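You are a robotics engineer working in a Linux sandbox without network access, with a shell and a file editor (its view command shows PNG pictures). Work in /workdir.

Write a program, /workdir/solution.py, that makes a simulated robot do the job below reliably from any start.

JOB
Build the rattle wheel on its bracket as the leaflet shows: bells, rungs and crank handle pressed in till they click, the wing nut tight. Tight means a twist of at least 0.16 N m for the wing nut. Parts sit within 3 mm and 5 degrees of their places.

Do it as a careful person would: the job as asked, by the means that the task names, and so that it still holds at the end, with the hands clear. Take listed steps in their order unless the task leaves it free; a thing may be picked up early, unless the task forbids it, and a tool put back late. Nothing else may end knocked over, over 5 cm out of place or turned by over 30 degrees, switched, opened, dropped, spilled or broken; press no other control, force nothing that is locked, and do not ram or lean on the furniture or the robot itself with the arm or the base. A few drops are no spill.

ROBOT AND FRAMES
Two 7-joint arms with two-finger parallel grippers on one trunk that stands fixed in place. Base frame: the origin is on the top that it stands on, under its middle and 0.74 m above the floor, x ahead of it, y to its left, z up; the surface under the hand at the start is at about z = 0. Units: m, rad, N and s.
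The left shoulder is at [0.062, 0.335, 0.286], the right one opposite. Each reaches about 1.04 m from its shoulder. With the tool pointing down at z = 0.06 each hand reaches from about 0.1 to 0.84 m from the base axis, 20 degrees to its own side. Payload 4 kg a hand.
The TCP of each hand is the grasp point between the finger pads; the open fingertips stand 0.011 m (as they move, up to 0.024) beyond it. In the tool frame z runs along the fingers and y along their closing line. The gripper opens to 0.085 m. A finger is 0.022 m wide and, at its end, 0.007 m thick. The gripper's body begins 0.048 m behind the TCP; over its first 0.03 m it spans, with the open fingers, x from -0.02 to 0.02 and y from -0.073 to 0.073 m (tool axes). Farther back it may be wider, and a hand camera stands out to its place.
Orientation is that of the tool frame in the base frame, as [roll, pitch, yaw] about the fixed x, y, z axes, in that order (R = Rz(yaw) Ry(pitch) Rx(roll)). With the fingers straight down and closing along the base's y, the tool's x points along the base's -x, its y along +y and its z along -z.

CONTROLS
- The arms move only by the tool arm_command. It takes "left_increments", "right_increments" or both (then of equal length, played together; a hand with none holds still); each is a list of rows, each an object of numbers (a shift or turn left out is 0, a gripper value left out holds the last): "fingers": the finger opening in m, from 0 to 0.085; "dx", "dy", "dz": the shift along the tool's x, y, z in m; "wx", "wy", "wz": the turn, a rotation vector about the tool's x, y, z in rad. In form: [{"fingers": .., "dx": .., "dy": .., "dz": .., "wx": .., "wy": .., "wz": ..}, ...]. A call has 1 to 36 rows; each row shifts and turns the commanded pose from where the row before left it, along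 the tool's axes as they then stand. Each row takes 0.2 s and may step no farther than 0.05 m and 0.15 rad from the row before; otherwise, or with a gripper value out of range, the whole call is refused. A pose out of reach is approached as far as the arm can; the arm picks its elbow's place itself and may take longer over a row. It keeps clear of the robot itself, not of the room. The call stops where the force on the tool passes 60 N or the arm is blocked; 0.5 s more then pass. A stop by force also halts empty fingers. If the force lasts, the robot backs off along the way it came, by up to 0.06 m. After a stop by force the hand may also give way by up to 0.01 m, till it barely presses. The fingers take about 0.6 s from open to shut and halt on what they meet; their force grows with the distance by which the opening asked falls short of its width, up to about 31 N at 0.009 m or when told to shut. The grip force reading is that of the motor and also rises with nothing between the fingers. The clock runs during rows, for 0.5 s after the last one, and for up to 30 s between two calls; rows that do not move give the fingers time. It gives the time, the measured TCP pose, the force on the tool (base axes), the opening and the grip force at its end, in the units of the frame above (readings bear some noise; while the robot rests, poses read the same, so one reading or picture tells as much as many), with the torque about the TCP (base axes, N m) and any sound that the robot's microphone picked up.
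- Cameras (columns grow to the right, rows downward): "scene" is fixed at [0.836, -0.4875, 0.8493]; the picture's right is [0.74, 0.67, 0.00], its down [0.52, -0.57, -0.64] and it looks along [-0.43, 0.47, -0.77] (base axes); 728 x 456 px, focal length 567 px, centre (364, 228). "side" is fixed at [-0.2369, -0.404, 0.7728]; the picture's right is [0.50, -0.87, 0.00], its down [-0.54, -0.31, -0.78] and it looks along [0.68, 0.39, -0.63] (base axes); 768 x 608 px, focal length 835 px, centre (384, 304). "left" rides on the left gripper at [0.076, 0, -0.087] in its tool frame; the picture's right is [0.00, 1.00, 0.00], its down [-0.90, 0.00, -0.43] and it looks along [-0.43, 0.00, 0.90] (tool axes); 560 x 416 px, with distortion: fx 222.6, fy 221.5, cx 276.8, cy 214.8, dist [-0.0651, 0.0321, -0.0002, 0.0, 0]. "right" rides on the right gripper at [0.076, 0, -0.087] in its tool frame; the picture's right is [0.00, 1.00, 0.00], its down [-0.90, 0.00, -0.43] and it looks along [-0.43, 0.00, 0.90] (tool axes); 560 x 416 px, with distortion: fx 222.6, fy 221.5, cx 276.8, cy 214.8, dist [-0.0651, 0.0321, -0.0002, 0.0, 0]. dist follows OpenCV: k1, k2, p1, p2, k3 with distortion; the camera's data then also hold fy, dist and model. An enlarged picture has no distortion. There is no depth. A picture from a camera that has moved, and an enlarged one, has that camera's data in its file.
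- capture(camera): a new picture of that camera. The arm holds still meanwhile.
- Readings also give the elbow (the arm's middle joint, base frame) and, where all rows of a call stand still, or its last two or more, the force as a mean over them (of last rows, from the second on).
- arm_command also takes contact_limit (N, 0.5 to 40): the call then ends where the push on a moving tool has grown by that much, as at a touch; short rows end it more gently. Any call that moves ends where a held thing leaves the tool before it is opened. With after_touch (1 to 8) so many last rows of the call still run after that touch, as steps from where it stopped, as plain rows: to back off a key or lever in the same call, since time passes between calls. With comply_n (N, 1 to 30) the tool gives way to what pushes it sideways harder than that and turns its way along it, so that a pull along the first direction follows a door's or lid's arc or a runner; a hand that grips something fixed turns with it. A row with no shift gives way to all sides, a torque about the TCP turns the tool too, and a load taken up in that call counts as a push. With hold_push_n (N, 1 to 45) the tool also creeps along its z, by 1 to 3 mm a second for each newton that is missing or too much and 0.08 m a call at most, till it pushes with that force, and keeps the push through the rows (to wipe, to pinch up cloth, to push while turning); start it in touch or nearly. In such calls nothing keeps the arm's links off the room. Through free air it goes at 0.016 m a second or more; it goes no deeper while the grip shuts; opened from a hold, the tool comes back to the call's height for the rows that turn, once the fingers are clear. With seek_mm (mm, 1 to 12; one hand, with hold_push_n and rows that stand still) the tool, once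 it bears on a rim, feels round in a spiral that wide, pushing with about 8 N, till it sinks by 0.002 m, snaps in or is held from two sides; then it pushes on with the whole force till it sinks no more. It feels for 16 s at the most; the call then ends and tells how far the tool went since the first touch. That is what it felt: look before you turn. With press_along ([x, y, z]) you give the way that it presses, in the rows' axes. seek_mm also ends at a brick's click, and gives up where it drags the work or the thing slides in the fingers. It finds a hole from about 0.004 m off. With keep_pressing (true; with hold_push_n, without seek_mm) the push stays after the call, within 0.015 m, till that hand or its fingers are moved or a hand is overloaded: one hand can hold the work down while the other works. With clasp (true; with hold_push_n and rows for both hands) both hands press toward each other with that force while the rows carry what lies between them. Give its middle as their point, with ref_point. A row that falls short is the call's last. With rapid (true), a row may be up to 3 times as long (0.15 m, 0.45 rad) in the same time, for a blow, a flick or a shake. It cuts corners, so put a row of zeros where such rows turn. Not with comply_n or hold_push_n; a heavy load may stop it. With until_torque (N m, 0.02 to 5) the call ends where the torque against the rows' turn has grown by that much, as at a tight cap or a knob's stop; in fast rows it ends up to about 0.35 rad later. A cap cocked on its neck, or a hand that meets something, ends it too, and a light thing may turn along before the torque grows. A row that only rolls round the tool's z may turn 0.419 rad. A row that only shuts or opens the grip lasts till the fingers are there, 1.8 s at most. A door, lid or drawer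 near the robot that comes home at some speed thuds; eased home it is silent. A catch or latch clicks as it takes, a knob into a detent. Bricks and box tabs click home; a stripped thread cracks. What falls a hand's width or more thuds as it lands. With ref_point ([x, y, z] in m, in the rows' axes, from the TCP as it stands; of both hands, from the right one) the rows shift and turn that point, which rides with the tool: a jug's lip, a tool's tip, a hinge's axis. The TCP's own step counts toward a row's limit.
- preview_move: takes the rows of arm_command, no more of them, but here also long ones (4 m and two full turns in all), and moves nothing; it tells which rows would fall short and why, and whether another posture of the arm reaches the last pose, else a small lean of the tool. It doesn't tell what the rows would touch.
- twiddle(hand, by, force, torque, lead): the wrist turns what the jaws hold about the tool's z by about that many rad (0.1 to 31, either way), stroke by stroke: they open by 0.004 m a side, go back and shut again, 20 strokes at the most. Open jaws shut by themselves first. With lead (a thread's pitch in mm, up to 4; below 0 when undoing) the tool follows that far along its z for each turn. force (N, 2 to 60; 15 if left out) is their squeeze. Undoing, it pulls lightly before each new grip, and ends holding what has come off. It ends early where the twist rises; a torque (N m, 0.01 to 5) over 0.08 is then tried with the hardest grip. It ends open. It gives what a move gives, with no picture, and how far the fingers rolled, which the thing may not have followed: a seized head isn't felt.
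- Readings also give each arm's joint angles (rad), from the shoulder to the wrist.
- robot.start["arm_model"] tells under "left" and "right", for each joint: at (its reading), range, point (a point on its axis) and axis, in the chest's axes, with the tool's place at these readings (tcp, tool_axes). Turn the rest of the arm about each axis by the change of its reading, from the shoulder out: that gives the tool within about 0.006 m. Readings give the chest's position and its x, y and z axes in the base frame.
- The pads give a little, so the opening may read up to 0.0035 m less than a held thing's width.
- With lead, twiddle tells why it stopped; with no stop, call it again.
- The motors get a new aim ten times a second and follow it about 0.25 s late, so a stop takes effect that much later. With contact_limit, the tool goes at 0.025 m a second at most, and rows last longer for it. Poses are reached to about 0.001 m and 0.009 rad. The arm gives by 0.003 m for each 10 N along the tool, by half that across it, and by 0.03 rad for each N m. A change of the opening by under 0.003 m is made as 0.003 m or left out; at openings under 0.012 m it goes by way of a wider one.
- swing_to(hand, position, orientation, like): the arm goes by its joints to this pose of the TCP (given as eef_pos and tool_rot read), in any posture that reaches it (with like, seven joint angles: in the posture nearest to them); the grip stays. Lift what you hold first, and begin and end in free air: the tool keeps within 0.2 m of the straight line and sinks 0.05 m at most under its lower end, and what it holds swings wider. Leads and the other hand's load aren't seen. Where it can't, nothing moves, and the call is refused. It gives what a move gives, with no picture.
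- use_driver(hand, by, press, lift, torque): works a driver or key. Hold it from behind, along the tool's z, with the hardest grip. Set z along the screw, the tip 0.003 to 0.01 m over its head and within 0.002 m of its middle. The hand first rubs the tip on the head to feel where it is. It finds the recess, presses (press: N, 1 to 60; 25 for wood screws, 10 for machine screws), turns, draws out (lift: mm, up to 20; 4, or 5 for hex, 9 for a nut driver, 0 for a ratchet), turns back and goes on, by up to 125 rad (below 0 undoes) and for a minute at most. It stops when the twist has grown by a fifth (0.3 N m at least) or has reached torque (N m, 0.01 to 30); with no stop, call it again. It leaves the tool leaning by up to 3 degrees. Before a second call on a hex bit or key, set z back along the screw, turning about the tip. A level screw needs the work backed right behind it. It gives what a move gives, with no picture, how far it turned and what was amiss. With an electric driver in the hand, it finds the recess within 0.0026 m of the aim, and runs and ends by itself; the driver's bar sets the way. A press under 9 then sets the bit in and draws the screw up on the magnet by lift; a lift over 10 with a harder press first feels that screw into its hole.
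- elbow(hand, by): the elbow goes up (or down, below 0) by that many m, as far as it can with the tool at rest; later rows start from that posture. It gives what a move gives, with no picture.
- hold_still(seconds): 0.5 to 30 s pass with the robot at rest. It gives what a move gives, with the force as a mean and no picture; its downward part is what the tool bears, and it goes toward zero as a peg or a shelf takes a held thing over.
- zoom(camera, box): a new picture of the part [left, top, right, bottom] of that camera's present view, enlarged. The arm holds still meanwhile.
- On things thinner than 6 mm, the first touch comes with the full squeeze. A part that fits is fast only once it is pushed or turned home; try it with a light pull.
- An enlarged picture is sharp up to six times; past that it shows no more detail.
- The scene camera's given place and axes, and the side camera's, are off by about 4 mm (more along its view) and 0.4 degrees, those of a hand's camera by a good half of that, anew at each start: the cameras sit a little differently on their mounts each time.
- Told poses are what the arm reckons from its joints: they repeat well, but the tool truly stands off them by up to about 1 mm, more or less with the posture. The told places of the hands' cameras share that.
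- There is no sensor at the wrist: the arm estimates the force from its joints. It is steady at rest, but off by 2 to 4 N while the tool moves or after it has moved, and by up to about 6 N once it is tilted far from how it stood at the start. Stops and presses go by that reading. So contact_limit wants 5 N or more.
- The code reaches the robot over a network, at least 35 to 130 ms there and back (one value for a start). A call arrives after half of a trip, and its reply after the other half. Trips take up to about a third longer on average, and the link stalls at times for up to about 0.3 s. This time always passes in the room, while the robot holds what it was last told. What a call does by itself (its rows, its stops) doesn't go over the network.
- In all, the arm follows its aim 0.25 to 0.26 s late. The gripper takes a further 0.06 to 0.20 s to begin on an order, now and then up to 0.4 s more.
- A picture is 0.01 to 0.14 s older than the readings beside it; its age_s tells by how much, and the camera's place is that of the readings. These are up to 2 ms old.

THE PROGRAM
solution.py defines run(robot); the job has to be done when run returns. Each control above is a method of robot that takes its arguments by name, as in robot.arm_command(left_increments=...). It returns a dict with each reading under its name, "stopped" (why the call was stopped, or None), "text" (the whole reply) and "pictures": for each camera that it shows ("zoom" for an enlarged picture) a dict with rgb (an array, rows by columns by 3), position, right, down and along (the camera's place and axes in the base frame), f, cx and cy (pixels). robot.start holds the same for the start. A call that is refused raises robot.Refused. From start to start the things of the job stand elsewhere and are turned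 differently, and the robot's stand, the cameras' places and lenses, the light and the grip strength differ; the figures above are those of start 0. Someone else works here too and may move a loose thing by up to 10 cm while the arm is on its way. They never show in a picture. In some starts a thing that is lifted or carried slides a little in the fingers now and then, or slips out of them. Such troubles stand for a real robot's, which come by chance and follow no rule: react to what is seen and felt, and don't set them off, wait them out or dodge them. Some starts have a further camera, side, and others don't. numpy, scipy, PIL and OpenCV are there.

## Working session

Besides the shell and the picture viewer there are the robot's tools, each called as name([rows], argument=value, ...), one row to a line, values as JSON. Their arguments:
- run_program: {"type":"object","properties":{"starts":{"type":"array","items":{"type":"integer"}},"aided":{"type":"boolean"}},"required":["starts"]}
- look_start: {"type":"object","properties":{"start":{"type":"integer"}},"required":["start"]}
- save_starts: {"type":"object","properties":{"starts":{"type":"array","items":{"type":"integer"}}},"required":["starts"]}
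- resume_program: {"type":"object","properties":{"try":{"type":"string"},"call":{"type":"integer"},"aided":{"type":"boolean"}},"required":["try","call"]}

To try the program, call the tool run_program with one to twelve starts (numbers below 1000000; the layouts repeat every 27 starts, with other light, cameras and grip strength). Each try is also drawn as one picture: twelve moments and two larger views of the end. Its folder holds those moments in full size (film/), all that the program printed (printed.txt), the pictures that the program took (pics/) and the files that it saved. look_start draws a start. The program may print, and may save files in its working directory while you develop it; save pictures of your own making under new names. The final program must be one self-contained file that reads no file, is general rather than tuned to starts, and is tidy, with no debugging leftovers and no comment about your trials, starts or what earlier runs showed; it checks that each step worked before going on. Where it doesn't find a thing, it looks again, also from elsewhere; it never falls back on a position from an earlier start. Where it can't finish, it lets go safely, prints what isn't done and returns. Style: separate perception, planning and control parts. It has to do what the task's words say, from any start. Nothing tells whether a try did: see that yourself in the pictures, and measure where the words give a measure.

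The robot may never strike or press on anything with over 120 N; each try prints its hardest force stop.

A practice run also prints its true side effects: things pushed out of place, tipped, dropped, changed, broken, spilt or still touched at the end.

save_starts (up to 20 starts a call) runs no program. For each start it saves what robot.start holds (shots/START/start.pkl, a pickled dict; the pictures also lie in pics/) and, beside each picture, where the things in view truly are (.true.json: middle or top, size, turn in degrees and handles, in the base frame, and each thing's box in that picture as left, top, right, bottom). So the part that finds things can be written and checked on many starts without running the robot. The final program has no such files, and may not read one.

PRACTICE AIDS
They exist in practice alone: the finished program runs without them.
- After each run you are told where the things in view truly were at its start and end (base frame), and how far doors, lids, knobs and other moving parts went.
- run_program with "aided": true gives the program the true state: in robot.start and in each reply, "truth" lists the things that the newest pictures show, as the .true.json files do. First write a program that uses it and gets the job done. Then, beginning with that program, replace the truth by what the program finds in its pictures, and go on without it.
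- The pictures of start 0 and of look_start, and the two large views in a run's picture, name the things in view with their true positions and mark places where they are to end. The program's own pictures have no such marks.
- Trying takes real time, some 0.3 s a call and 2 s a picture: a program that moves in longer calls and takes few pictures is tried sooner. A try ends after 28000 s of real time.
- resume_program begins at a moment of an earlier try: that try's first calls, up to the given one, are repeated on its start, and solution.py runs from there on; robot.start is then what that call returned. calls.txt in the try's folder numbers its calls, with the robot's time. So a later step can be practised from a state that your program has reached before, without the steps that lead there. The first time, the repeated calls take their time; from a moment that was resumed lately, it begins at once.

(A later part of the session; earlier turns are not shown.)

```bash
cd /workdir; cat src/35_search.py src/30_perception.py
```

```text
def facing(point, eye):
    """A frame at a point, with its z toward the eye."""
    toward = unit(eye - point)
    return twist(np.r_[point, unit(np.cross((0, 0, 1), toward)) * np.arccos(toward[2])])


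def middle_of(shape, pose):
    return apply(pose, (0, 0, shape.height / 2))


def attitudes(shape, fineness):
    """The ways that a loose part may be turned about its middle, in groups of like lean."""
    leans = {RUNG: (0, 20, 45, 70, 90), SPACER: (0, 30, 60, 90), WASHER: (0, 30, 60, 90), HUB: (0, 15, 30, 50),
             COVER: (0, 15, 30, 50), NUT: (0, 90, 180)}.get(shape, (0, 30, 60, 82, 110, 140, 180))
    for lean in np.array(leans) * DEG:
        swing = shape.radius if shape is NUT else np.sin(lean) * max(shape.height / 2, 0.4 * shape.radius)
        spins = np.array([70, 110]) * DEG if shape is NUT and np.sin(lean) > 0.5 else [0.0]
        yield [about('z', yaw) @ about('y', lean) @ about('z', spin) @ shift(z=-shape.height / 2)
               for yaw in np.linspace(0, TURN, int(TURN * swing / fineness) + 1, endpoint=False) for spin in spins]


def outlines_like(view, shape, point, reach):
    """Poses, any way up, that give a part an outline like some in the picture within reach of a point."""
    frame = facing(point, view.eye)
    square = view.in_frame(frame)
    cell = max(view.pixel_size(point), np.hypot(shape.radius, shape.height / 2) / 28, 0.7)
    poses = []
    for group in attitudes(shape, 3 * cell):
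        stencils = []
        for attitude in group:
            pose = inverse(frame) @ shift(*point) @ attitude
            points, directions = shape.edges(pose, square.eye, 1.5 * cell)
            seen = ~shape.solids.moved(pose).hide(square.eye, points)
            spots = square.onto_level(points[seen], 0)
            along = unit(square.onto_level((points + 0.01 * directions)[seen], 0) - spots)
            stencils += [(shift(z=rise) @ pose, spots / (1 - rise / square.eye[2]), along, np.zeros(len(spots), int))
                         for rise in (-18, 0, 18, 36)]
        for _, pose in match_stencils(square, stencils, [np.zeros(3)], cell, reach, 8):
            aside = middle_of(shape, pose) * (1, 1, 0)
            swung = shift(*square.eye) @ facing(np.zeros(3), square.eye - aside) @ shift(*-square.eye)
            poses.append(frame @ swung @ shift(*-aside) @ pose)
    return poses


def rests(shape, pose, solids):
    """Whether a part in this pose touches the table or a thing, and does not lie within one."""
    skin = shape.solids.surface(3.0)
    core = (skin - (0, 0, shape.height / 2)) * 0.75 + (0, 0, shape.height / 2)
    skin, core = apply(pose, skin), apply(pose, core[np.hypot(*core[:, :2].T) > 4.3])
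    solids = solids + TABLE
    return solids.gaps(skin).min() < 3 and skin[:, 2].min() > -3 and (solids.gaps(core).min(0) < 0).mean() < 0.25


def find_part(views, shape, point, reach, screens):
    """The best fix of a loose part that may lie any way up near a point, from two or more views."""
    def glimpse(others, pose):
        return sum((EdgeProbe(view, shape, pose, screens, 5).match(pose, 5.0)[2] - CLUTTER).sum() for view in others)

    def merit(fix):
        lean = lean_of(fix.pose)
        steady = min(lean, abs(lean - LYING.get(shape, np.pi / 2))) < 6 * DEG
        return evidence(fix) + 0.5 * steady if rests(shape, fix.pose, screens) else -np.inf

    fixes = [NO_FIX]
    for view in views:
        others = [other for other in views if other is not view]
        alone = [fit([view], shape, pose, ANY_WAY, widths=(6, 3)) for pose in outlines_like(view, shape, point, reach)]
        for fix in sorted(alone, key=evidence, reverse=True)[:12]:
            sight = unit(view.eye - middle_of(shape, fix.pose))
            poses = [shift(*sight * rise) @ fix.pose for rise in range(-33, 34, 3)]
            poses = [pose for pose in poses if apply(pose, shape.cloud)[:, 2].min() > -6]
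            if poses:
                fixes.append(fit(views, shape, max(poses, key=lambda pose: glimpse(others, pose)), ANY_WAY, screens))
    best = max(fixes, key=merit)
    if not np.isfinite(merit(best)) or not best.count:
        return NO_FIX
    pivot = shift(z=BALL if shape is BELL else shape.height / 2)
    if shape in PEGS:
        poses = [best.pose @ about('z', spin * DEG) for spin in range(10, 60, 10)]
    else:
        poses = [shift(*(best.pose @ pivot)[:3, 3]) @ attitude @ shift(z=shape.height / 2) @ inverse(pivot)
                 for group in attitudes(shape, 6) for attitude in group]
    likely = sorted(poses, key=lambda pose: -glimpse(views, pose))[:8]
    return max([best] + [fit(views, shape, pose, ANY_WAY, screens) for pose in likely], key=merit)


def come_to_rest(views, shape, pose, screens, levels):
    """A found pose made exact: upright if it is nearly so, and lying on a level if it nearly does."""
    if shape in TWO_ENDED and pose[2, 2] < 0:
        pose = pose @ end_over_end(shape)
    if lean_of(pose) < 7 * DEG:
        guess = upright(*middle_of(shape, pose) - (0, 0, shape.height / 2), yaw_of(pose))
        pose = fit(views, shape, guess, (2, 2, 2, 0, 0, 0.1), screens, widths=(6, 3)).pose
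    drop = min(apply(pose, shape.solids.surface(2.0))[:, 2].min() - np.array(levels), key=abs)
    return shift(z=-drop) @ pose if abs(drop) < 1.8 else pose


def first_hit(eye, ray, solids):
    """The point on a falling ray that lies just over the table or the first thing on it."""
    points = eye + np.outer((np.arange(140, 5, -3) - eye[2]) / min(ray[2], -1e-3), ray)
    hits = np.nonzero((solids + TABLE).gaps(points + (0, 0, -9), 3).min(0) < 0)[0]
    return points[hits[0] if len(hits) else -1]


def changes(before, after, solids):
    """Where two views from about the same place differ: (point, area)."""
    corners = after.size * np.array([(0.1, 0.1), (0.9, 0.1), (0.9, 0.9), (0.1, 0.9)])
    far = apply(after.camera, np.c_[(corners - after.centre) / after.focal, np.ones(4)] * 380)
    warp = cv2.getPerspectiveTransform(before.project(far).astype(np.float32), corners.astype(np.float32))
    old = cv2.warpPerspective(before.image, warp, tuple(map(int, after.size)), borderMode=cv2.BORDER_REPLICATE)
    old *= np.median((after.image + 5) / (old + 5), axis=(0, 1))
    near = np.ones((3, 3), np.uint8)
    beyond = np.maximum(after.image - cv2.dilate(old, near), cv2.erode(old, near) - after.image)
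    changed = (np.linalg.norm(np.maximum(beyond, 0), axis=2) > max(12, 4 * after.grain)).astype(np.uint8)
    count, labels = cv2.connectedComponents(cv2.dilate(changed, near, iterations=2))
    found = []
    for label in range(1, count):
        pixels = np.argwhere((labels == label) & (changed > 0))[:, ::-1]
        if len(pixels) > 3:
            ray = after.camera[:3, :3] @ np.r_[(pixels.mean(0) - after.centre) / after.focal, 1]
            point = first_hit(after.eye, ray, solids)
            found.append((point, len(pixels) * after.pixel_size(point) ** 2))
    return found


def leads(befores, afters, shape, last_seen, solids, moved):
    """The points where a lost part may have come to rest, by what has changed; the likeliest first.

    Changes at solids that are known to have moved count for little.
    """
    size = shape.radius * max(shape.height, shape.radius)
    blobs = [(point, min(area / size, 1, 8 * size / area) * (0.15 if (moved.gaps(point[None]) < 14).any() else 1))
             for before, after in zip(befores, afters) for point, area in changes(before, after, solids)]
    points = []
    blobs = [blob for blob in blobs if np.linalg.norm((blob[0] - last_seen)[:2]) < 450]
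    while blobs and len(points) < 5:
        def score(blob):
            near = sum(weight for point, weight in blobs if np.linalg.norm(point - blob[0]) < 25)
            return (near + blob[1]) / (1 + (np.linalg.norm((blob[0] - last_seen)[:2]) / 200) ** 2)

        best = max(blobs, key=score)
        if score(best) < 0.1:
            break
        points.append(best[0])
        blobs = [blob for blob in blobs if np.linalg.norm(blob[0] - best[0]) > 30 + shape.radius / 2]
    return points


# ======================================================================================
# Perception: the things' edges are matched to those in the pictures
# ======================================================================================

Fix = namedtuple('Fix', 'pose support weight count')
NO_FIX = Fix(np.eye(4), 0.0, np.zeros((6, 6)), 0)

# How far a fit may move a thing, along and about the axes of a frame (mm, rad).
ON_ITS_LEVEL = (20, 20, 0, 0, 0, 0.3)
UPRIGHT = (20, 20, 20, 0, 0, 0.3)
ANY_WAY = (20, 20, 20, 0.3, 0.3, 0.3)
SMALL_TURNS = np.arange(-3, 3.1, 1.5) * DEG
CLUTTER = 0.45  # the support that chance edges can give a wrong pose


class View:
    """A picture without distortion, with the pose of the camera that took it."""

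    def __init__(self, picture, camera=None, screens=Solids()):
        if camera is None:
            u, _, vt = np.linalg.svd(np.array([picture[axis] for axis in ('right', 'down', 'along')]).T)
            camera = shift(*np.array(picture['position']) * 1000)
            camera[:3, :3] = u @ vt
        self.camera, self.eye, self.screens = camera, camera[:3, 3], screens
        self.image = cv2.GaussianBlur(np.asarray(picture['rgb'], np.float32), (0, 0), 0.7)
        self.focal = float(picture['f'])
        self.centre = np.array([picture['cx'], picture['cy']], float) - 0.5
        self.size = np.array(self.image.shape[1::-1])
        slope = np.linalg.norm(self.image[1:] - self.image[:-1], axis=2)
        self.grain = max(0.6, float(np.percentile(slope, 30)))

    def in_frame(self, frame):
        """The same view, with the camera's pose told in another frame."""
        other = copy.copy(self)
        other.camera = inverse(frame) @ self.camera
        other.eye = other.camera[:3, 3]
        return other

    def project(self, points):
        local = (points - self.eye) @ self.camera[:3, :3]
        return local[..., :2] / np.maximum(local[..., 2:], 1.0) * self.focal + self.centre

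    def holds(self, pixels, border=3):
        return ((pixels > border) & (pixels < self.size - 1 - border)).all(-1)

    def pixel_size(self, point):
        return max((point - self.eye) @ self.camera[:3, 2], 1.0) / self.focal

    def onto_level(self, points, z):
        """Where the lines of sight through the points meet the height z."""
        rays = points - self.eye
        return self.eye + rays * ((z - self.eye[2]) / np.minimum(rays[..., 2:], -1e-6))

    def sample(self, pixels, image=None):
        return cv2.remap(self.image if image is None else image, np.clip(pixels, -9, 9999).astype(np.float32), None,
                         cv2.INTER_LINEAR, borderMode=cv2.BORDER_REPLICATE)

    def colours(self, points):
        return self.sample(self.project(np.asarray(points, float))[None])[0]

    def visible_edges(self, shape, pose, screens, spacing):
        """The shape's edge points in sight, about `spacing` pixels apart, and their directions."""
        step = spacing * self.pixel_size(apply(pose, (0, 0, shape.level)))
        points, directions = shape.edges(pose, self.eye, step)
        keep = self.holds(self.project(points))
        points, directions = points[keep], directions[keep]
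        keep = ~(shape.solids.moved(pose).hide(self.eye, points) | (screens + self.screens).hide(self.eye, points, 0))
        return points[keep], directions[keep]


class EdgeProbe:
    """The picture's edges across each visible edge point of a shape."""

    def __init__(self, view, shape, pose, screens, width):
        self.view = view
        points, directions = view.visible_edges(shape, pose, screens, 4.0)
        self.local = apply(inverse(pose), points)
        self.pixels = view.project(points)
        along = unit(view.project(points + 0.01 * directions) - self.pixels)
        self.across = along[:, ::-1] * [1, -1]
        steps = np.arange(-width - 1, width + 1.01, 0.5)
        self.offsets = self.strengths = np.zeros((len(points), 1))
        if not len(points):
            return
        line = self.pixels[:, None] + self.across[:, None] * steps[:, None]
        bands = [view.sample(line + along[:, None] * aside) for aside in (-1.5, 0, 1.5)]
        slope = 2 * np.linalg.norm(gaussian_filter1d(sum(bands) / 3, 1.2, axis=1, order=1, mode='nearest'), axis=2)
        askew = np.linalg.norm(bands[2] - bands[0], axis=2)[:, 1:-1] / 3
        before, here, after = slope[:, :-2], slope[:, 1:-1], slope[:, 2:]
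        peak = (here > before) & (here >= after) & (askew < 0.5 * here)
        self.offsets = steps[1:-1] + 0.25 * (before - after) / np.minimum(before - 2 * here + after, -1e-6) * peak
        self.strengths = np.where(peak, here ** 2 / (here ** 2 + (2.5 * view.grain) ** 2), 0)

    def match(self, pose, blur):
        """For a pose: the points, their pixel errors, their weights, and the error per mm of shift."""
        view, points = self.view, apply(pose, self.local)
        pixels = view.project(points)
        errors = ((pixels - self.pixels) * self.across).sum(1)[:, None] - self.offsets
        merit = self.strengths / (1 + (errors / blur) ** 2) ** 2
        best = np.arange(len(points)), merit.argmax(1)
        depth = (points - view.eye) @ view.camera[:3, 2]
        slope = np.c_[self.across * view.focal, -((pixels - view.centre) * self.across).sum(1)] / depth[:, None]
        return points, errors[best], merit[best], slope @ view.camera[:3, :3].T


def fit(views, shape, guess, freedom, screens=Solids(), axes=np.eye(3), widths=(9, 5, 3)):
    """Moves a shape from a guess till its edges lie on those in the views.

    The fix tells the share of its edges that the pictures bear out (support) and the
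    information about a shift and turn of the shape along `axes` (weight).
    """
    freedom = np.array(freedom, float)
    free, pose, moved = freedom > 0, guess.copy(), np.zeros(6)
    for width in widths:
        probes = [EdgeProbe(view, shape, pose, screens, width) for view in views]
        if sum(len(probe.local) for probe in probes) < 12:
            return NO_FIX._replace(pose=guess)
        for blur in np.geomspace(width, width / 2.5, 6):
            points, errors, merits, slopes = map(np.concatenate, zip(*(p.match(pose, blur) for p in probes)))
            rows = np.c_[slopes @ axes, np.cross(points - pose[:3, 3], slopes) @ axes]
            weight = (rows.T * merits) @ rows / blur ** 2
            pull = (rows.T * merits) @ errors / blur ** 2
            prior = 1 / freedom[free] ** 2
            step = np.zeros(6)
            step[free] = -np.linalg.solve(weight[np.ix_(free, free)] + np.diag(prior), pull[free] + prior * moved[free])
            moved += step
            pose[:3, 3] += axes @ step[:3]
            pose[:3, :3] = Rotation.from_rotvec(axes @ step[3:]).as_matrix() @ pose[:3, :3]
    merits = np.concatenate([probe.match(pose, 3.0)[2] for probe in probes])
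    return Fix(pose, float(merits.mean()), weight, len(merits))


def evidence(fix):
    """By how much the pictures bear out a fix beyond chance."""
    return (fix.support - CLUTTER) * np.sqrt(fix.count)


def sweep(view, shape, guess, reach, yaws=(0.0,), count=1, screens=Solids()):
    """The likeliest (score, pose) of a shape slid up to `reach` from a guess and turned by the yaws."""
    middle = apply(guess, (0, 0, shape.level))
    cell = max(view.pixel_size(middle), min(shape.radius / 30, reach / 10))
    stencils = []
    for yaw in yaws:
        pose = shift(*middle) @ about('z', yaw) @ shift(*-middle) @ guess
        points, directions = view.visible_edges(shape, pose, screens, 1.5 * cell / view.pixel_size(middle))
        spots, ahead = view.onto_level(points, middle[2]), view.onto_level(points + 0.01 * directions, middle[2])
        if len(spots) >= 8:
            stencils.append((pose, spots - middle, unit(ahead - spots), np.zeros(len(spots), int)))
    return match_stencils(view, stencils, [middle], cell, reach, count) if stencils else []


def scan(view, shape, middle, reach, levels, yaws, count):
    """As sweep, but far and wide: by the shape's level edges, which look alike wherever it stands."""
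    cell = max(2.0, shape.radius / 60)
    points, directions = shape.edges(np.eye(4), np.array([0, 0, 2000.0]), 1.5 * cell)
    misses = np.abs(points[:, 2:] - np.array(levels))
    keep = (misses.min(1) < 1.5) & (np.abs(directions[:, 2]) < 0.01)
    stencils = [(upright(*middle, 0, yaw), apply(about('z', yaw), points[keep]),
                 apply(about('z', yaw), directions[keep]), misses.argmin(1)[keep]) for yaw in yaws]
    return match_stencils(view, stencils, [np.r_[middle, z] for z in levels], cell, reach, count)


def match_stencils(view, stencils, middles, cell, reach, count):
    """Slides stencils (pose, spots, directions, level of each spot) over the picture redrawn from above."""
    span = int(max(np.abs(spots[:, :2]).max() for _, spots, _, _ in stencils) / cell) + 2
    inner = int(reach / cell) + 1
    fields = [edge_field(view, middle, cell, span + inner) for middle in middles]
    best, which = np.full((2 * inner + 1,) * 2, -1.0, np.float32), np.zeros((2 * inner + 1,) * 2, int)
    for index, (_, spots, along, levels) in enumerate(stencils):
        kernels = np.zeros((len(fields), 2 * span + 1, 2 * span + 1, 2), np.float32)
        columns, rows = np.round(spots[:, :2] / cell).astype(int).T + span
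        doubled = np.c_[along[:, 1] ** 2 - along[:, 0] ** 2, -2 * along[:, 0] * along[:, 1]]
        np.add.at(kernels, (levels, rows, columns), doubled / len(spots))
        score = sum(cv2.matchTemplate(field, kernel, cv2.TM_CCORR) for field, kernel in zip(fields, kernels))
        which[score > best] = index
        best = np.maximum(best, score)
    rows, columns = np.nonzero(best == maximum_filter(best, max(3, span // 3)))
    order = np.argsort(-best[rows, columns])[:count]
    return [(float(best[r, c]), shift((c - inner) * cell, (r - inner) * cell) @ stencils[which[r, c]][0])
            for r, c in zip(rows[order], columns[order])]


def edge_field(view, middle, cell, half):
    """The directions of the picture's edges on a level square, as doubled angles."""
    steps = np.arange(-half, half + 1) * cell
    grid = np.stack(np.meshgrid(steps, steps, [0.0]), -1)[:, :, 0] + middle
    pixels = view.project(grid)
    coarser = cell / view.pixel_size(middle)
    image = cv2.GaussianBlur(view.image, (0, 0), 0.45 * coarser) if coarser > 1.3 else view.image
    plan = view.sample(pixels, image)
    gx, gy = cv2.Scharr(plan, -1, 1, 0) / 32, cv2.Scharr(plan, -1, 0, 1) / 32
    field = np.dstack([(gx * gx - gy * gy).sum(2), (2 * gx * gy).sum(2)])
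    power = (gx * gx + gy * gy).sum(2)
    floor = np.maximum((3 * view.grain) ** 2, 0.15 * cv2.dilate(power, np.ones((5, 5), np.uint8)))
    field *= (view.holds(pixels) / (power + floor))[..., None]
    return cv2.GaussianBlur(field.astype(np.float32), (0, 0), 0.7)


def calibrate_mount(sightings):
    """The hand camera's true pose on the tool, and the pose of the thing that it saw.

    Each sighting is (tool pose, camera pose taken for it, fix); the thing stands on the table.
    """
    whiteners = []
    for tool, _, fix in sightings:
        lever = np.eye(6)
        lever[:3, 3:] = np.cross(np.eye(3), tool[:3, 3] - fix.pose[:3, 3])
        wobble = lever @ np.diag([0.2, 0.2, 0.2, 1e-3, 1e-3, 1e-3]) ** 2 @ lever.T
        spread = np.linalg.inv(fix.weight / 4 + np.diag(1 / np.array(ANY_WAY) ** 2)) + wobble
        whiteners.append(np.linalg.inv(np.linalg.cholesky(spread)))
    first = sightings[0][2].pose
    start = upright(*first[:2, 3], 0, yaw_of(first))
    scale = np.array([2.5, 2.5, 2.5, 0.004, 0.004, 0.004, 50, 50, 1.0, 0.002, 0.002, 1])

    def unpack(x):
        return CAMERA_MOUNT @ twist((x * scale)[:6]), start @ twist((x * scale)[6:])

    def errors(x):
        mount, thing = unpack(x)
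        misses = []
        for (tool, camera, fix), whitener in zip(sightings, whiteners):
            expected = camera @ inverse(tool @ mount) @ thing
            misses.append(whitener @ np.r_[expected[:3, 3] - fix.pose[:3, 3],
                                           untwist(expected @ inverse(fix.pose))[3:]])
        return np.concatenate([x] + misses)

    solution = least_squares(errors, np.zeros(12), loss='soft_l1', f_scale=2.0)
    return unpack(solution.x) + (float(np.sqrt(np.mean(solution.fun[12:] ** 2))),)


def redness(colour):
    return (colour[0] - colour[1]) / (colour[0] + colour[1] + 1)


def face_colour(view, pose, radius, z):
    """The middling colour on a circle about a thing's axis."""
    angles = np.linspace(0, TURN, 24, endpoint=False)
    return np.median(view.colours(apply(pose, np.c_[radius * np.cos(angles), radius * np.sin(angles), [z] * 24])), 0)


def colour_fits(view, shape, pose):
    """The two discs have like edges; the hub is the red one."""
    if shape.name not in (HUB.name, COVER.name):
        return True
    return (redness(face_colour(view, pose, 33, shape.level)) > 0.24) == (shape.name == HUB.name)


def share_in_sight(view, shape, fix):
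    step = 4 * view.pixel_size(apply(fix.pose, (0, 0, shape.level)))
    return fix.count / max(len(shape.edges(fix.pose, view.eye, step)[0]), 1)


def find_on_table(views, shape, middle, reach, screens=Solids()):
    """Where a large thing may stand within reach of a spot: (score, pose), the likeliest first."""
    levels, period, step, flips = {
        HUB.name: ([12], 60, 10, 1), COVER.name: ([10], 60, 10, 1), BRACKET.name: ([15.5], 180, 3, 2),
        HOLDER.name: ([20], 180, 3, 2), LEAFLET.name: ([0, 265], 360, 2, 1)}[shape.name]

    def judge(view, pose):
        fix = fit([view], shape, pose, ON_ITS_LEVEL, screens, widths=(8, 4, 3))
        faces = shape is not LEAFLET or apply(inverse(fix.pose @ LEAFLET_FACE), view.eye)[2] > 100
        if faces and share_in_sight(view, shape, fix) > 0.4 and colour_fits(view, shape, fix.pose):
            return fix
        return None

    found = []
    for view in views:
        poses = [pose for _, pose in scan(view, shape, middle, reach, levels, np.arange(0, period, step) * DEG, 14)]
        fixes = [judge(view, pose @ about('z', flip * np.pi)) for pose in poses for flip in range(flips)]
        for fix in sorted(filter(None, fixes), key=lambda fix: -fix.support)[:4]:
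            agreeing = [fix]
            for other in views:
                if other is not view:
                    agreeing += filter(None, [judge(other, pose) for _, pose in sweep(other, shape, fix.pose, 22)])
            agreeing = [each for each in agreeing if each is fix or each.support > CLUTTER]
            pose = fix.pose.copy()
            pose[:3, 3] = np.mean([each.pose[:3, 3] for each in agreeing], axis=0)
            found.append((sum(each.support - CLUTTER for each in agreeing), pose))
    return sorted(found, key=lambda entry: -entry[0])


def locate(view, shape, guess, reach, yaws, freedom, screens):
    """The best fix of a shape near a guess."""
    best = NO_FIX._replace(pose=guess)
    for _, pose in sweep(view, shape, guess, reach, yaws, 3, screens):
        sight = apply(pose, (0, 0, shape.level)) - view.eye
        for rise in (0, 3, -3) if freedom[2] > 2 else (0,):
            fix = fit([view], shape, shift(*sight * rise / sight[2]) @ pose, freedom, screens)
            best = max(best, fix, key=lambda each: each.support)
            if best.support > 0.8:
                return best
    return best


def stands_at(view, shape, pose, screens):
    fix = locate(view, shape, pose, 10, SMALL_TURNS, ON_ITS_LEVEL, screens)
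    return fix.support > 0.6 and share_in_sight(view, shape, fix) > 0.3 and apart(fix.pose, pose) < 6


def follow_on_table(views, shape, pose, screens):
    """The pose of a large thing that someone may have moved since it was last seen."""
    found = find_on_table(views, shape, pose[:2, 3], 150, screens)
    if not found or found[0][0] < 0.3 or apart(found[0][1], pose) < 10:
        return pose
    return upright(*found[0][1][:2, 3], pose[2, 3], yaw_of(pose) + wrap(yaw_of(found[0][1]) - yaw_of(pose), np.pi))


def turn_to_pegs(view, shape, pose, screens):
    """A disc's pose turned by whole holes till its pegs lie where they show; None if they do not show."""
    peg_shape, places = PEGS[shape]
    screens = screens + shape.solids.moved(pose)
    scores = []
    for turn in range(6 // len(places)):
        fixes = [fit([view], peg_shape, pose @ about('z', turn * 60 * DEG) @ place, (0.3, 0.3, 0, 0, 0, 0), screens,
                     widths=(3,)) for place in places]
        scores.append(max(fix.support for fix in fixes))
    second, first = np.sort(scores)[-2:]
    return pose @ about('z', np.argmax(scores) * 60 * DEG) if first > max(0.4, second + 0.15) else None


def turn_to_riders(view, shape, riders, pose, screens):
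    """A wheel's pose, turned by whole holes if its pegs and what it carries show clearly better so."""
    pegs = [(PEGS[shape][0], place) for place in PEGS[shape][1]]
    marks = Shape('marks', [], Solids(), shape.level + 10, shape.hull).joined(pegs + riders)
    poses = [pose @ about('z', turn * 60 * DEG) for turn in range(6)]
    screens = screens + shape.solids.moved(pose)
    scores = [evidence(fit([view], marks, each, (0.3, 0.3, 0, 0, 0, 0), screens, widths=(3,))) for each in poses]
    return poses[np.argmax(scores)] if max(scores) > max(scores[0], 0) + 1.2 else pose
```

```bash
cd /workdir; cat src/20_models.py; cat dev/wrap.py dev/x_drop.py dev/x_noside.py dev/build.sh dev/dv.py dev/lg dev/ln
```

```text
# ======================================================================================
# The things of the job. Each has its origin in the middle of its underside.
# ======================================================================================

AXLE_TOP = 130.0
AXLE_SHOULDER = 121.5  # where the thread ends
RUNG_CIRCLE, BELL_CIRCLE = 44.0, 26.0
HOLE_ANGLES = [(30 + 60 * k) * DEG for k in range(6)]  # a disc's x axis runs through its pegs
BALL = 18.0  # the height of the middle of a bell's ball
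CRANK_FROM_EYE = -60 * DEG  # the leaflet's view from above
LEAFLET_FACE = shift(y=-96.5) @ about('x', 60 * DEG)


def stack(*cylinders):
    return sum((Solids.cylinder(radius, (low, high)) for radius, low, high in cylinders), Solids())


def hole(radius, z):
    return Lathe((radius + 1, z), (radius, z), (radius, z - 1))


def ring(name, radius, height):
    side = Lathe((4.4, 1), (4.4, 0), (radius, 0), (radius, height), (4.4, height), (4.4, height - 1))
    return Shape(name, [side], stack((radius, 0, height)), height)


def peg(radius, foot, top):
    side = Lathe((radius + 1, foot), (radius, foot), (radius, top - 0.8), (radius - 0.8, top), (0, top))
    return Shape('peg', [side], stack((radius - 0.3, foot, top)), top)


def disc(name, thickness, boss, height, bore):
    side = Lathe((0, 0), (57, 0), (58, 1), (58, thickness - 1), (57, thickness), (boss, thickness),
                 (boss, height - 1), (boss - 1, height), (4.4, height), (4.4, height - 1))
    holes = [(hole(bore, thickness), on_circle(RUNG_CIRCLE, angle)) for angle in HOLE_ANGLES]
    solids = stack((57, 0, thickness), (boss - 0.5, thickness, height))
    return Shape(name, [side] + holes, solids, thickness, stack((58, 0, thickness), (boss, thickness, height)))


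def bell():
    ball = [(10 * np.cos(a), BALL + 10 * np.sin(a)) for a in np.arange(-52.5, 90, 15) * DEG]
    belt = [(10.4, 17.4), (10.6, 18), (10.4, 18.6)]
    side = Lathe((0, 0), (6, 0), *ball[:4], *belt, *ball[4:], (0, 28))
    solids = stack((5.9, 0, 26), (8, 12, 24), (9.3, 14.5, 21.5), (10.4, 17.4, 18.6))
    return Shape('bell', [side], solids, BALL, stack((6, 0, 10), (10, 10, 28)))


def wing_nut():
    side = Lathe((4.25, 1), (4.25, 0), (8.4, 0), (8.8, 0.4), (8.8, 9.6), (8.4, 10), (4.25, 10), (4.25, 9))
    wing = Outline([(8.8, 0, 2.1), (12.7, 0, 3.4), (19, 0, 12.6), (17.8, 0, 19), (12.7, 0, 19), (7.2, 0, 10)], False)
    wings = [(wing, about('z', angle) @ shift(y=y)) for angle in (0, np.pi) for y in (-1.7, 1.7)]
    blade = Solids.box((-6, 6), (-1.7, 1.7), (-4.2, 4.2)).moved(shift(13, 0, 10.5) @ about('y', -57 * DEG))
    solids = stack((8.5, 0, 10)) + blade + blade.moved(about('z', np.pi))
    return Shape('wing nut', [side] + wings, solids, 10, stack((8.8, 0, 10)) + Solids.box((-19, 19), (-2, 2), (4, 19)))


def bracket():
    nose = [(61 + 35 * np.cos(a), 35 * np.sin(a), 15.5) for a in np.linspace(-90, 90, 11) * DEG]
    tail = [(-85 - 10 * np.sin(a), side * 25 + 10 * np.cos(a), 15.5)
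            for side, start in ((1, 0), (-1, 90)) for a in np.linspace(start, start + 90, 4) * DEG]
    head = Lathe((5, 16), (4.2, 16), (4.2, 16.6), (3, 17.6), (0, 17.6))
    screws = [(head, shift(x, y)) for x, y in ((-81, 22), (-81, -22), (62, 0))]
    solids = Solids.box((-85, 61), (-34, 34), (0, 15)) + AXLE.solids
    hull = Solids.box((-95, 96), (-35, 35), (0, 17)) + stack((10, 16, 86)).moved(shift(82))
    return Shape('bracket', [Outline(nose + tail)] + screws + AXLE.pieces, solids, 15.5, hull)


def holder():
    top = Outline([(-75, -100, 20), (75, -100, 20), (75, 100, 20), (-75, 100, 20)])
    board = Solids.box((-75, 75), (-100, 100), (0, 19.8))
    pins = [stack((3, 20, 32)).moved(shift(x, y)) for x in (-50, 0, 50) for y in (-75, -25)]
    return Shape('holder', [top], board, 20, sum(pins, board))


def leaflet():
    sheet = Outline([(-210, 0, 0), (210, 0, 0), (210, 306, 0), (-210, 306, 0)])
    solids = Solids.box((-210, 210), (0, 306), (-2, 0)).moved(LEAFLET_FACE)
    hull = Solids.box((-222, 222), (0, 316), (-30, 8)).moved(LEAFLET_FACE)
    hull += Solids.box((-222, 222), (-100, 105), (0, 8))
    return Shape('leaflet', [(sheet, LEAFLET_FACE)], solids, 130, hull)


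TABLE = Solids.box((-300, 1500), (-1300, 1300), (-50, 0))
AXLE = Shape('axle', [Lathe((5, 16), (4, 16), (4, AXLE_TOP - 1), (3, AXLE_TOP), (0, AXLE_TOP))],
             stack((4, 16, AXLE_TOP)), AXLE_TOP)
BRACKET, HOLDER, LEAFLET = bracket(), holder(), leaflet()
SPACER, WASHER = ring('spacer', 10, 14), ring('washer', 12, 6)
HUB, COVER = disc('hub disc', 12, 13, 58, 6.15), disc('cover disc', 10, 14, 26, 6.6)
PEGS = {HUB: (peg(2.5, 12, 20), [shift(BELL_CIRCLE), shift(-BELL_CIRCLE)]),
        COVER: (peg(3, 10, 20), [shift(RUNG_CIRCLE)])}
BELL, NUT = bell(), wing_nut()
RUNG = Shape('rung', [Lathe((0, 0), (4.6, 0), (6, 1.4), (6, 62.6), (4.6, 64), (0, 64))],
             stack((5.9, 1, 63)), 50, stack((6, 0, 64)))
CRANK = Shape('crank handle',
              [Lathe((0, 0), (7.5, 0), (7.5, 11), (9.5, 17.3), (9.5, 26.2), (8, 29), (6, 30), (0, 30))],
              stack((7.4, 0, 29), (9.4, 17.5, 26)), 24, stack((7.5, 0, 12), (9.5, 12, 30)))

TWO_ENDED = (RUNG, SPACER, WASHER)  # may go on either way up
LYING = {BELL: 77 * DEG, CRANK: 83.5 * DEG}  # the lean of a part on its side, where that is no right angle


def end_over_end(shape):
    return shift(z=shape.height) @ about('x', np.pi)


# Where the parts belong: the height on the axle, or (disc, height over its underside, depth of the fit).
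SEATS = {SPACER: 16.0, HUB: 30.0, COVER: 88.0, WASHER: 114.0, NUT: 120.5}
SOCKETS = {BELL: (HUB, 12.0, 8.0), RUNG: (HUB, 4.0, 8.0), CRANK: (COVER, 10.0, 10.0)}

# What the holder offers, and where.
HOLDER_SEATS = ([(SPACER, shift(-50, -75, 20)), (WASHER, shift(0, -75, 26)), (NUT, upright(50, -75, 20, 80 * DEG)),
                 (BELL, shift(-50, -25, 20)), (BELL, shift(0, -25, 20)), (CRANK, shift(50, -25, 20))]
                + [(RUNG, shift(x, y, 5)) for y in (25, 75) for x in (-50, 0, 50)])
FULL_HOLDER = HOLDER.joined(HOLDER_SEATS)
HOLDER_CLEARINGS = ([shift(x, y, 20) for x in (-58, 58) for y in (-50, 0, 50)]
                    + [shift(x, y, 20) for x in (-25, 25) for y in (-85, 85)])

# The gripper, in the tool frame.
WRIST_BEHIND_TCP, UPPER_ARM, FOREARM = 309.5, 420.8, 314.3
CAMERA_MOUNT = shift(75.67, 0, -87.2) @ about('z', 90 * DEG) @ about('x', -25.5 * DEG)


def fingertip(gap):
    """How far the fingertips stand beyond the TCP."""
    return np.sqrt(57.5 ** 2 - (gap / 2 - 5.7) ** 2) - 33.2


def fingers(gap):
    half, tip = gap / 2, fingertip(gap)
    finger = (Solids.box((-11, 11), (half, half + 8), (tip - 38, tip))
              + Solids.box((-13.5, 13.5), (half + 4, half + 18), (tip - 48, tip - 24))
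              + Solids.box((-19.5, 19.5), (half + 4, half + 34), (tip - 62, tip - 40))
              + Solids.box((-19.5, 19.5), (10, 62 + half / 4), (-90, tip - 58)))
    return finger + finger.moved(about('z', np.pi))


@functools.lru_cache(maxsize=None)
def hand_cloud(gap):
    """Points on the gripper, its camera, the box on its back and the wrist."""
    body = (Solids.box((-20, 20), (-42, 42), (-100, -48)) + Solids.box((35, 100), (-18, 18), (-135, -80))
            + Solids.box((-57, -30), (-19, 19), (-123, -78)))
    base = stack((40, -140, -96)) + Solids.box((35, 80), (-48, 48), (-190, -134))
    return np.vstack([fingers(gap).surface(6), body.surface(7), base.surface(12), stack((47, -355, -140)).surface(18)])




# ---------------- dev wrapper (not part of the final program) ----------------
import sys, os, pickle, time, traceback, copyreg, json
np.set_printoptions(precision=2, suppress=True, linewidth=200)
_G = globals()
def _x(p): return '(%.1f %.1f %.1f y%.1f l%.1f)' % (*p[:3, 3], yaw_of(p) / DEG, lean_of(p) / DEG)
def _t(p): return '(%.1f %.1f %.1f h%.0f t%.1f)' % (*p[:3, 3], wrap(heading_of(p)) / DEG, np.sign(p[2, 0]) * (180 - lean_of(p) / DEG))
class _Proxy:
    def __init__(s, robot, n0=0):
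        s._r, s.start, s.Refused, s.n, s.last, s.truth = robot, robot.start, robot.Refused, n0, robot.start, None
        s.pic = 0; s.drop = None; s._w = None
    def __getattr__(s, name):
        f = getattr(s._r, name)
        def call(**kw):
            s.n += 1
            dropped = False
            if name == 'arm_command' and s.drop is not None:
                key = [k for k in kw if k.endswith('increments')][0]; rows = [dict(x) for x in kw[key]]
                i = min(int(s.drop[0] * len(rows)), len(rows) - 1); rows[i]['fingers'] = min(0.085, s.drop[1])
                rows = (rows + [{'dz': 0.0}] * 4)[:i + 3]; rows[-1]['fingers'] = 0.0; rows[-1].update({k: 0.0 for k in rows[-1] if k != 'fingers'})
                kw[key] = (rows + [{'dz': 0.0}])[:36]; s.drop = None; dropped = True
            r = f(**kw)
            if dropped: r['stopped'] = 'DROPPED: the held thing left the tool'
            s.truth = r.get('truth', s.truth)
            if 'pictures' in r and r['pictures']:
                s.pic += 1
                for p in r['pictures'].values(): p['_id'] = s.pic
                w = [t for t in r.get('truth') or [] if 'disc' in t['name'] and t['centre'][2] > 0.05 and t['centre'][2] < 0.105]
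                if w and name == 'zoom' and [t['yaw'] for t in w] != getattr(s, '_w', None): s._w = [t['yaw'] for t in w]; print('      true wheel', ' '.join('%s %.0f' % (t['name'][:3], t['yaw'] + 30) for t in w))
            if 'clock' in r:
                s.last = r
                h = kw.get('hand') or ('left' if 'left_increments' in kw else 'right')
                rows = kw.get(h + '_increments', [])
                p = shift(*np.array(r[h + '_eef_pos']) * 1e3); p[:3, :3] = Rotation.from_euler('xyz', r[h + '_tool_rot']).as_matrix()
                extra = [l[:150] for l in r['text'].split('\n') if not l.startswith(('left_', 'right_', 'right joints', 'left joints', 'chest', 'clock', 'stopped'))]
                opt = ' '.join('%s=%s' % (k[:7], v) for k, v in kw.items() if not k.endswith('increments') and k not in ('press_along', 'hand', 'position', 'orientation', 'like'))
                q = r[h + '_joint angles']
                print('  #%d %.0fs %s%s %s n%d %s F%s Tz%.2f g%.1f q3 %.2f q5 %.2f q7 %.2f %s %s' % (s.n, r['clock'], h[0], '' if name == 'arm_command' else ' ' + name, _t(p), len(rows), opt, r[h + '_ft_force'], r[h + '_torque'][2], r[h + '_finger_gap'] * 1e3, q[2], q[4], q[6], (r['stopped'] or '')[:110], extra or ''))
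            return r
        return call
def _shape_by_name(n): return next(v for v in _G.values() if isinstance(v, Shape) and v.name == n and v is not FULL_HOLDER)
def _state(job, full=False):
    th = job.world.things
    def cid(t): return None if t.carrier is None else (th.index(t.carrier) if isinstance(t.carrier, Thing) else t.carrier.side)
    plain = lambda o, skip: {k: v for k, v in o.__dict__.items() if k not in skip and isinstance(v, (np.ndarray, int, float, str, bool, tuple, type(None)))and not isinstance(v, (Fix, Transfer))}
    return dict(things=[(t.shape.name, cid(t), plain(t, ())) for t in th], left=len(job.steps), n=job.robot.n, job=plain(job, ()), cleared=job.cleared, part=None if job.part is None else th.index(job.part), failed=[t.failed for t in th],
                overviews={k: ([(v.image.round().astype(np.uint8), v.camera, v.screens.items, v.focal, v.centre) for v in vs], ps) for k, (vs, ps) in job.overviews.items()} if full else {},
                arms=[(dict(a.__dict__, robot=None, held=None, sounds=None)) for a in job.arms])
def _restore(job, st):
    job.world.things = [Thing(_shape_by_name(n), np.eye(4)) for n, _, _ in st['things']]
    by = {a.side: a for a in job.arms}; job.arms = [by[a['side']] for a in st['arms']]
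    for a, d in zip(job.arms, st['arms']): a.__dict__.update(dict(d, robot=job.robot, sounds=job.sounds))
    for t, (_, c, d) in zip(job.world.things, st['things']):
        t.__dict__.update(d); t.carrier = None if c is None else (by[c] if isinstance(c, str) else job.world.things[c])
    job.__dict__.update(st['job']); job.steps = job.steps[len(job.steps) - st['left']:]
    job.cleared = st.get('cleared', []); job.part = None if st.get('part') is None else job.world.things[st['part']]
    for t, f in zip(job.world.things, st.get('failed', [])): t.failed = f
    for k, (vs, ps) in st.get('overviews', {}).items():
        job.overviews[k] = Overview([View(dict(rgb=i, f=f, cx=c[0] + .5, cy=c[1] + .5), cam, Solids(s)) for i, cam, s, f, c in vs], ps)
_VIEWS = []
_view_init = View.__init__
def _vi(self, picture, camera=None, screens=Solids()):
    _view_init(self, picture, camera, screens); self.id = picture.get('_id', 0); self.fits = []
    _VIEWS.append(dict(id=self.id, camera=self.camera, screens=screens.items, f=picture['f'], cx=picture['cx'], cy=picture['cy'], fits=self.fits))
View.__init__ = _vi
_depth = [0]
_pend = []
_print = print
def _flush():
    if _pend:
        b = max(_pend, key=lambda x: x[1]); n = len(_pend); first = _pend[0][1]; _pend.clear(); _print(b[2] + (' best of %d, first %.2f' % (n, first) if n > 1 else ''))
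def print(*a, **k): _flush(); _print(*a, **k)
def _fitline(key, s, line):
    if _pend and _pend[0][0] != key: _flush()
    _pend.append((key, s, line))
def _trace(name):
    f = _G[name]
    def g(*a, **k):
        _depth[0] += 1; t = time.time()
        try: r = f(*a, **k)
        finally: _depth[0] -= 1
        if _depth[0] == 0:
            dt = ' %.1fs' % (time.time() - t) if time.time() - t > .5 else ''
            if name == 'find_part': print('    find_part %s pic%s at %s -> %s sup %.2f n%d ev %.1f%s' % (a[1].name, [v.id for v in a[0]], np.round(a[2]), _x(r.pose), r.support, r.count, evidence(r), dt)); _truth(_JOB[0], a[1].name, r.pose if r.count else shift(*a[2]))
            elif isinstance(r, Fix):
                vs = a[0] if isinstance(a[0], list) else [a[0]]
                d = untwist(inverse(a[2]) @ r.pose)
                _fitline((name, a[1].name, vs[0].id), r.support, '    %s %s pic%s %s sup %.2f n%d d%s%s' % (name, a[1].name, [v.id for v in vs], _x(r.pose), r.support, r.count, np.round(d * [1, 1, 1, 1 / DEG, 1 / DEG, 1 / DEG], 1), dt))
                scr = k.get('screens', next((x for x in a if isinstance(x, Solids)), Solids()))
                for v in vs: v.fits.append(dict(name=a[1].name, guess=a[2], pose=r.pose, support=r.support, screens=scr.items, pts=v.project(v.visible_edges(a[1], r.pose, scr, 6)[0])))
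            elif isinstance(r, Transfer): print('    %s cost %.2f %s pick %s place %s w%.0f%s' % (name, r.cost, r.arm.side, _t(a[2].pose @ r.grasp), _t(r.goal @ r.grasp), r.width, dt))
            elif name == 'leads': print('    leads', np.round(r).tolist(), dt)
            elif name == 'find_on_table': print('    find', a[1].name, [('%.2f' % s, _x(p)) for s, p in r[:1]], ['%.2f' % s for s, p in r[1:4]], dt)
            elif name == 'calibrate_mount': print('    mount', r[0][:3, 3] - CAMERA_MOUNT[:3, 3], untwist(inverse(CAMERA_MOUNT) @ r[0])[3:] * 1e3, _x(r[1]), r[2:])
            elif r is None or dt: print('    %s -> %s%s' % (name, 'None' if r is None else 'ok', dt))
        return r
    _G[name] = g
for _n in ('fit', 'locate', 'find_on_table', 'turn_to_pegs', 'calibrate_mount', 'plan_transfer', 'plan_stance', 'plan_stroke', 'plan_rescue', 'find_part', 'leads', 'turn_to_riders', 'plan_set_down', 'plan_views', 'come_to_rest') + tuple(_G.get('_MORE', ())): _trace(_n)
def _truth(job, name, near):
    T = [t for t in job.robot.truth or [] if name in t['name']]
    for t in sorted(T, key=lambda t: np.linalg.norm(np.array(t['centre']) * 1e3 - near[:3, 3]))[:1]:
        print('      truth', t['name'], np.round(np.array(t['centre']) * 1e3), 'yaw', t.get('yaw'), 'tilt', t.get('tilt'))
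class _Steps(list):
    def pop(s, i):
        r = list.pop(s, i); job = s.job
        print('== done', r[0], 'call', job.robot.n, 'left', len(s), 't', job.robot.last['clock'], 'real %.0f' % (time.time() - _T0))
        pickle.dump(_state(job), open('state_%d.pkl' % job.robot.n, 'wb'))
        return r
_T0 = time.time()
_lih = Handler.look_in_hand
def _lih2(self, f):
    r = _lih(self, f); part = self.arm.held; print('      in hand, expected', _x(part.pose)); _truth(self, part.shape.name, part.pose); return r
Handler.look_in_hand = _lih2
_real_run = run
_job_init = Job.__init__
_JOB = []
def _ji(self, robot):
    _job_init(self, robot); _JOB.append(self); self.steps = _Steps(self.steps); self.steps.job = self
Job.__init__ = _ji
def run(robot):
    out = sys.stdout; sys.stdout = open('out.txt', 'w', buffering=1)
    try:
        if 'RESUME' in _G:
            st = pickle.load(open('/workdir/runs/%s/state_%d.pkl' % RESUME, 'rb'))
            rb = _Proxy(robot, st['n']); s0 = pickle.load(open('/workdir/shots/0/start.pkl', 'rb')); real = rb.start; rb.start = dict(s0, **{k: v for k, v in real.items() if k != 'pictures'})
            job = Job(rb); _restore(job, st); job.steps = _Steps(job.steps); job.steps.job = job
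            if 'AT' in _G:
                rb.n = AT
                for a in job.arms: a.read(real); a.aim = a.pose; a.aim_is_sure = False
            for t in job.world.things:
                if isinstance(t.carrier, Arm): t.carrier.held = t
            (_G.get('experiment') or Job.work)(job)
        elif 'experiment' in _G: experiment(Job(_Proxy(robot)))
        else: _real_run(_Proxy(robot))
    except Exception: traceback.print_exc(file=sys.stdout)
    pickle.dump(_VIEWS, open('views.pkl', 'wb'))
    if _JOB: pickle.dump(_state(_JOB[0], True), open('state_%d.pkl' % _JOB[0].robot.n, 'wb'))
    sys.stdout = out
    L = open('out.txt').read().split('\n')
    print('\n'.join(l[:160] for l in L if not l.startswith(('  ', '== done')))[-300:]); print([l for l in L if l.startswith('== done')][-1:])

# dev only: opens the fingers during some carries, to practise the recovery
import os as _os, re as _re
_m = _re.search(r'(\d+)_start(\d+)', _os.getcwd())
_rng = np.random.default_rng([int(_m.group(1)), int(_m.group(2))] if _m else 0)
_DROPS = set(_rng.choice(13, globals().get('N_DROPS', 3), replace=False).tolist())
_carry0 = Handler.carry
_seen = []
def _carry(self, goal):
    part = self.arm.held
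    if part not in _seen:
        _seen.append(part)
        if len(_seen) - 1 in _DROPS:
            self.robot.drop = (_rng.uniform(0.05, 0.9), (self.arm.gap + 14) / 1000); print('INJECT', part.shape.name, '%.2f' % self.robot.drop[0])
    return _carry0(self, goal)
Handler.carry = _carry

_ji0 = Job.__init__
def _ji1(self, robot):
    import os, re
    _ji0(self, robot)
    m = re.search(r'start(\d+)', os.getcwd()); print('cwd', os.getcwd())
    if m and int(m.group(1)) % 2 or not m and int(robot.start['pictures']['scene']['rgb'].sum()) % 2: self.cameras = ['scene']; print('NO SIDE CAMERA')
Job.__init__ = _ji1
#!/bin/bash
# build.sh [experiment file]: concatenates the parts; dev/sol.py is the plain program for offline use
cd /workdir; cat src/*.py > dev/sol.py
if [ -n "$1" ]; then cat dev/sol.py "$@" > solution.py; else cp dev/sol.py solution.py; fi
"dev helpers"
import sys,pickle,json,glob,time,numpy as np,cv2
sys.path.insert(0,'/workdir/dev')
from sol import *
from montage import mont
np.set_printoptions(precision=2,suppress=True,linewidth=170)
def draw(view,items,sc=1.0,txt='',screens=Solids()):
    im=cv2.resize(np.clip(view.image,0,255).astype(np.uint8)[:,:,::-1].copy(),None,fx=sc,fy=sc,interpolation=cv2.INTER_CUBIC)
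    for k,(sh,pose) in enumerate(items):
        P,_=view.visible_edges(sh,pose,screens,6/sc)
        for u in view.project(P): cv2.circle(im,tuple(np.round(((u+.5)*sc-.5)*16).astype(int).tolist()),12,[(0,255,0),(255,255,0),(255,0,255),(255,80,0)][k%4],-1,cv2.LINE_AA,4)
    cv2.putText(im,txt,(3,14),0,0.5,(0,255,255),1); return im
def show(ims,cols,out='/workdir/tmp/a.png'): cv2.imwrite(out,mont(ims,cols))
def start(s): return pickle.load(open(f'/workdir/shots/{s}/start.pkl','rb'))
def truth(s): return sum([json.load(open(f))['things'] for f in glob.glob(f'/workdir/shots/{s}/pics/*.true.json')],[])
def oldview(l,cal=(0.3,2.5,2.5)):
    T=np.eye(4); T[:3,:3]=l['R']; T[:3,3]=l['p']*1e3
    v=View(l['pic'],T@shift(*cal)@CAMERA_MOUNT,fingers(l['gap']*1e3).moved(T)); v.tool=T; return v
def xyzy(p): return np.r_[p[:3,3],yaw_of(p)/DEG]
import sol as _sol, v as _v
_cache={}
def rview(run,i):
    if run not in _cache: _cache[run]=_v.load(run)
    V,F=_cache[run]; d=V[i][0]; s=Solids(d['screens'])
    w=View(dict(rgb=cv2.imread(F[i-1])[:,:,::-1],f=d['f'],cx=d['cx'],cy=d['cy']),d['camera'],s); w.fits=d['fits']; return w
def shape_named(n): return next(v for v in vars(_sol).values() if isinstance(v,Shape) and v.name==n and v is not FULL_HOLDER)
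class _A: pass
def rworld(run,call):
    st=pickle.load(open(f'/workdir/runs/{run}/state_{call}.pkl','rb')); w=World(); arms={}
    for d in st['arms']: a=_A(); a.__dict__.update(d); arms[d['side']]=a
    w.things=[Thing(shape_named(n),np.eye(4)) for n,_,_ in st['things']]
    for t,(_,c,d) in zip(w.things,st['things']): t.__dict__.update(d); t.carrier=None if c is None else (arms[c] if isinstance(c,str) else w.things[c])
    w.arms=[arms[d['side']] for d in st['arms']]
    return w
#!/bin/bash
# lg run from to : log lines between two call numbers
awk -v a=$2 -v b=${3:-9999} '/^  #/{n=substr($1,2)+0} n>=a && n<=b' /workdir/runs/$1/out.txt | sed -e 's/stopped in row \([0-9]*\) ([a-z]* hand): the force on the tool changed.*now l/TOUCH\1/' -e 's/ q3 [-0-9.]* q5 [-0-9.]*//' | grep -v '^  File\|^    [a-z_.]*(.*)$\|^ *[~^]*$\|^Traceback' | cut -c1-${W:-190}
#!/bin/bash
# ln run fromline toline
sed -n "$2,$3p" /workdir/runs/$1/out.txt | grep -v 'locate holder\|locate cover' | sed -e 's/stopped in row \([0-9]*\) ([a-z]* hand): the force on the tool changed.*now l/TOUCH\1/' -e 's/ q3 [-0-9.]* q5 [-0-9.]*//' | cut -c1-${W:-140}
```

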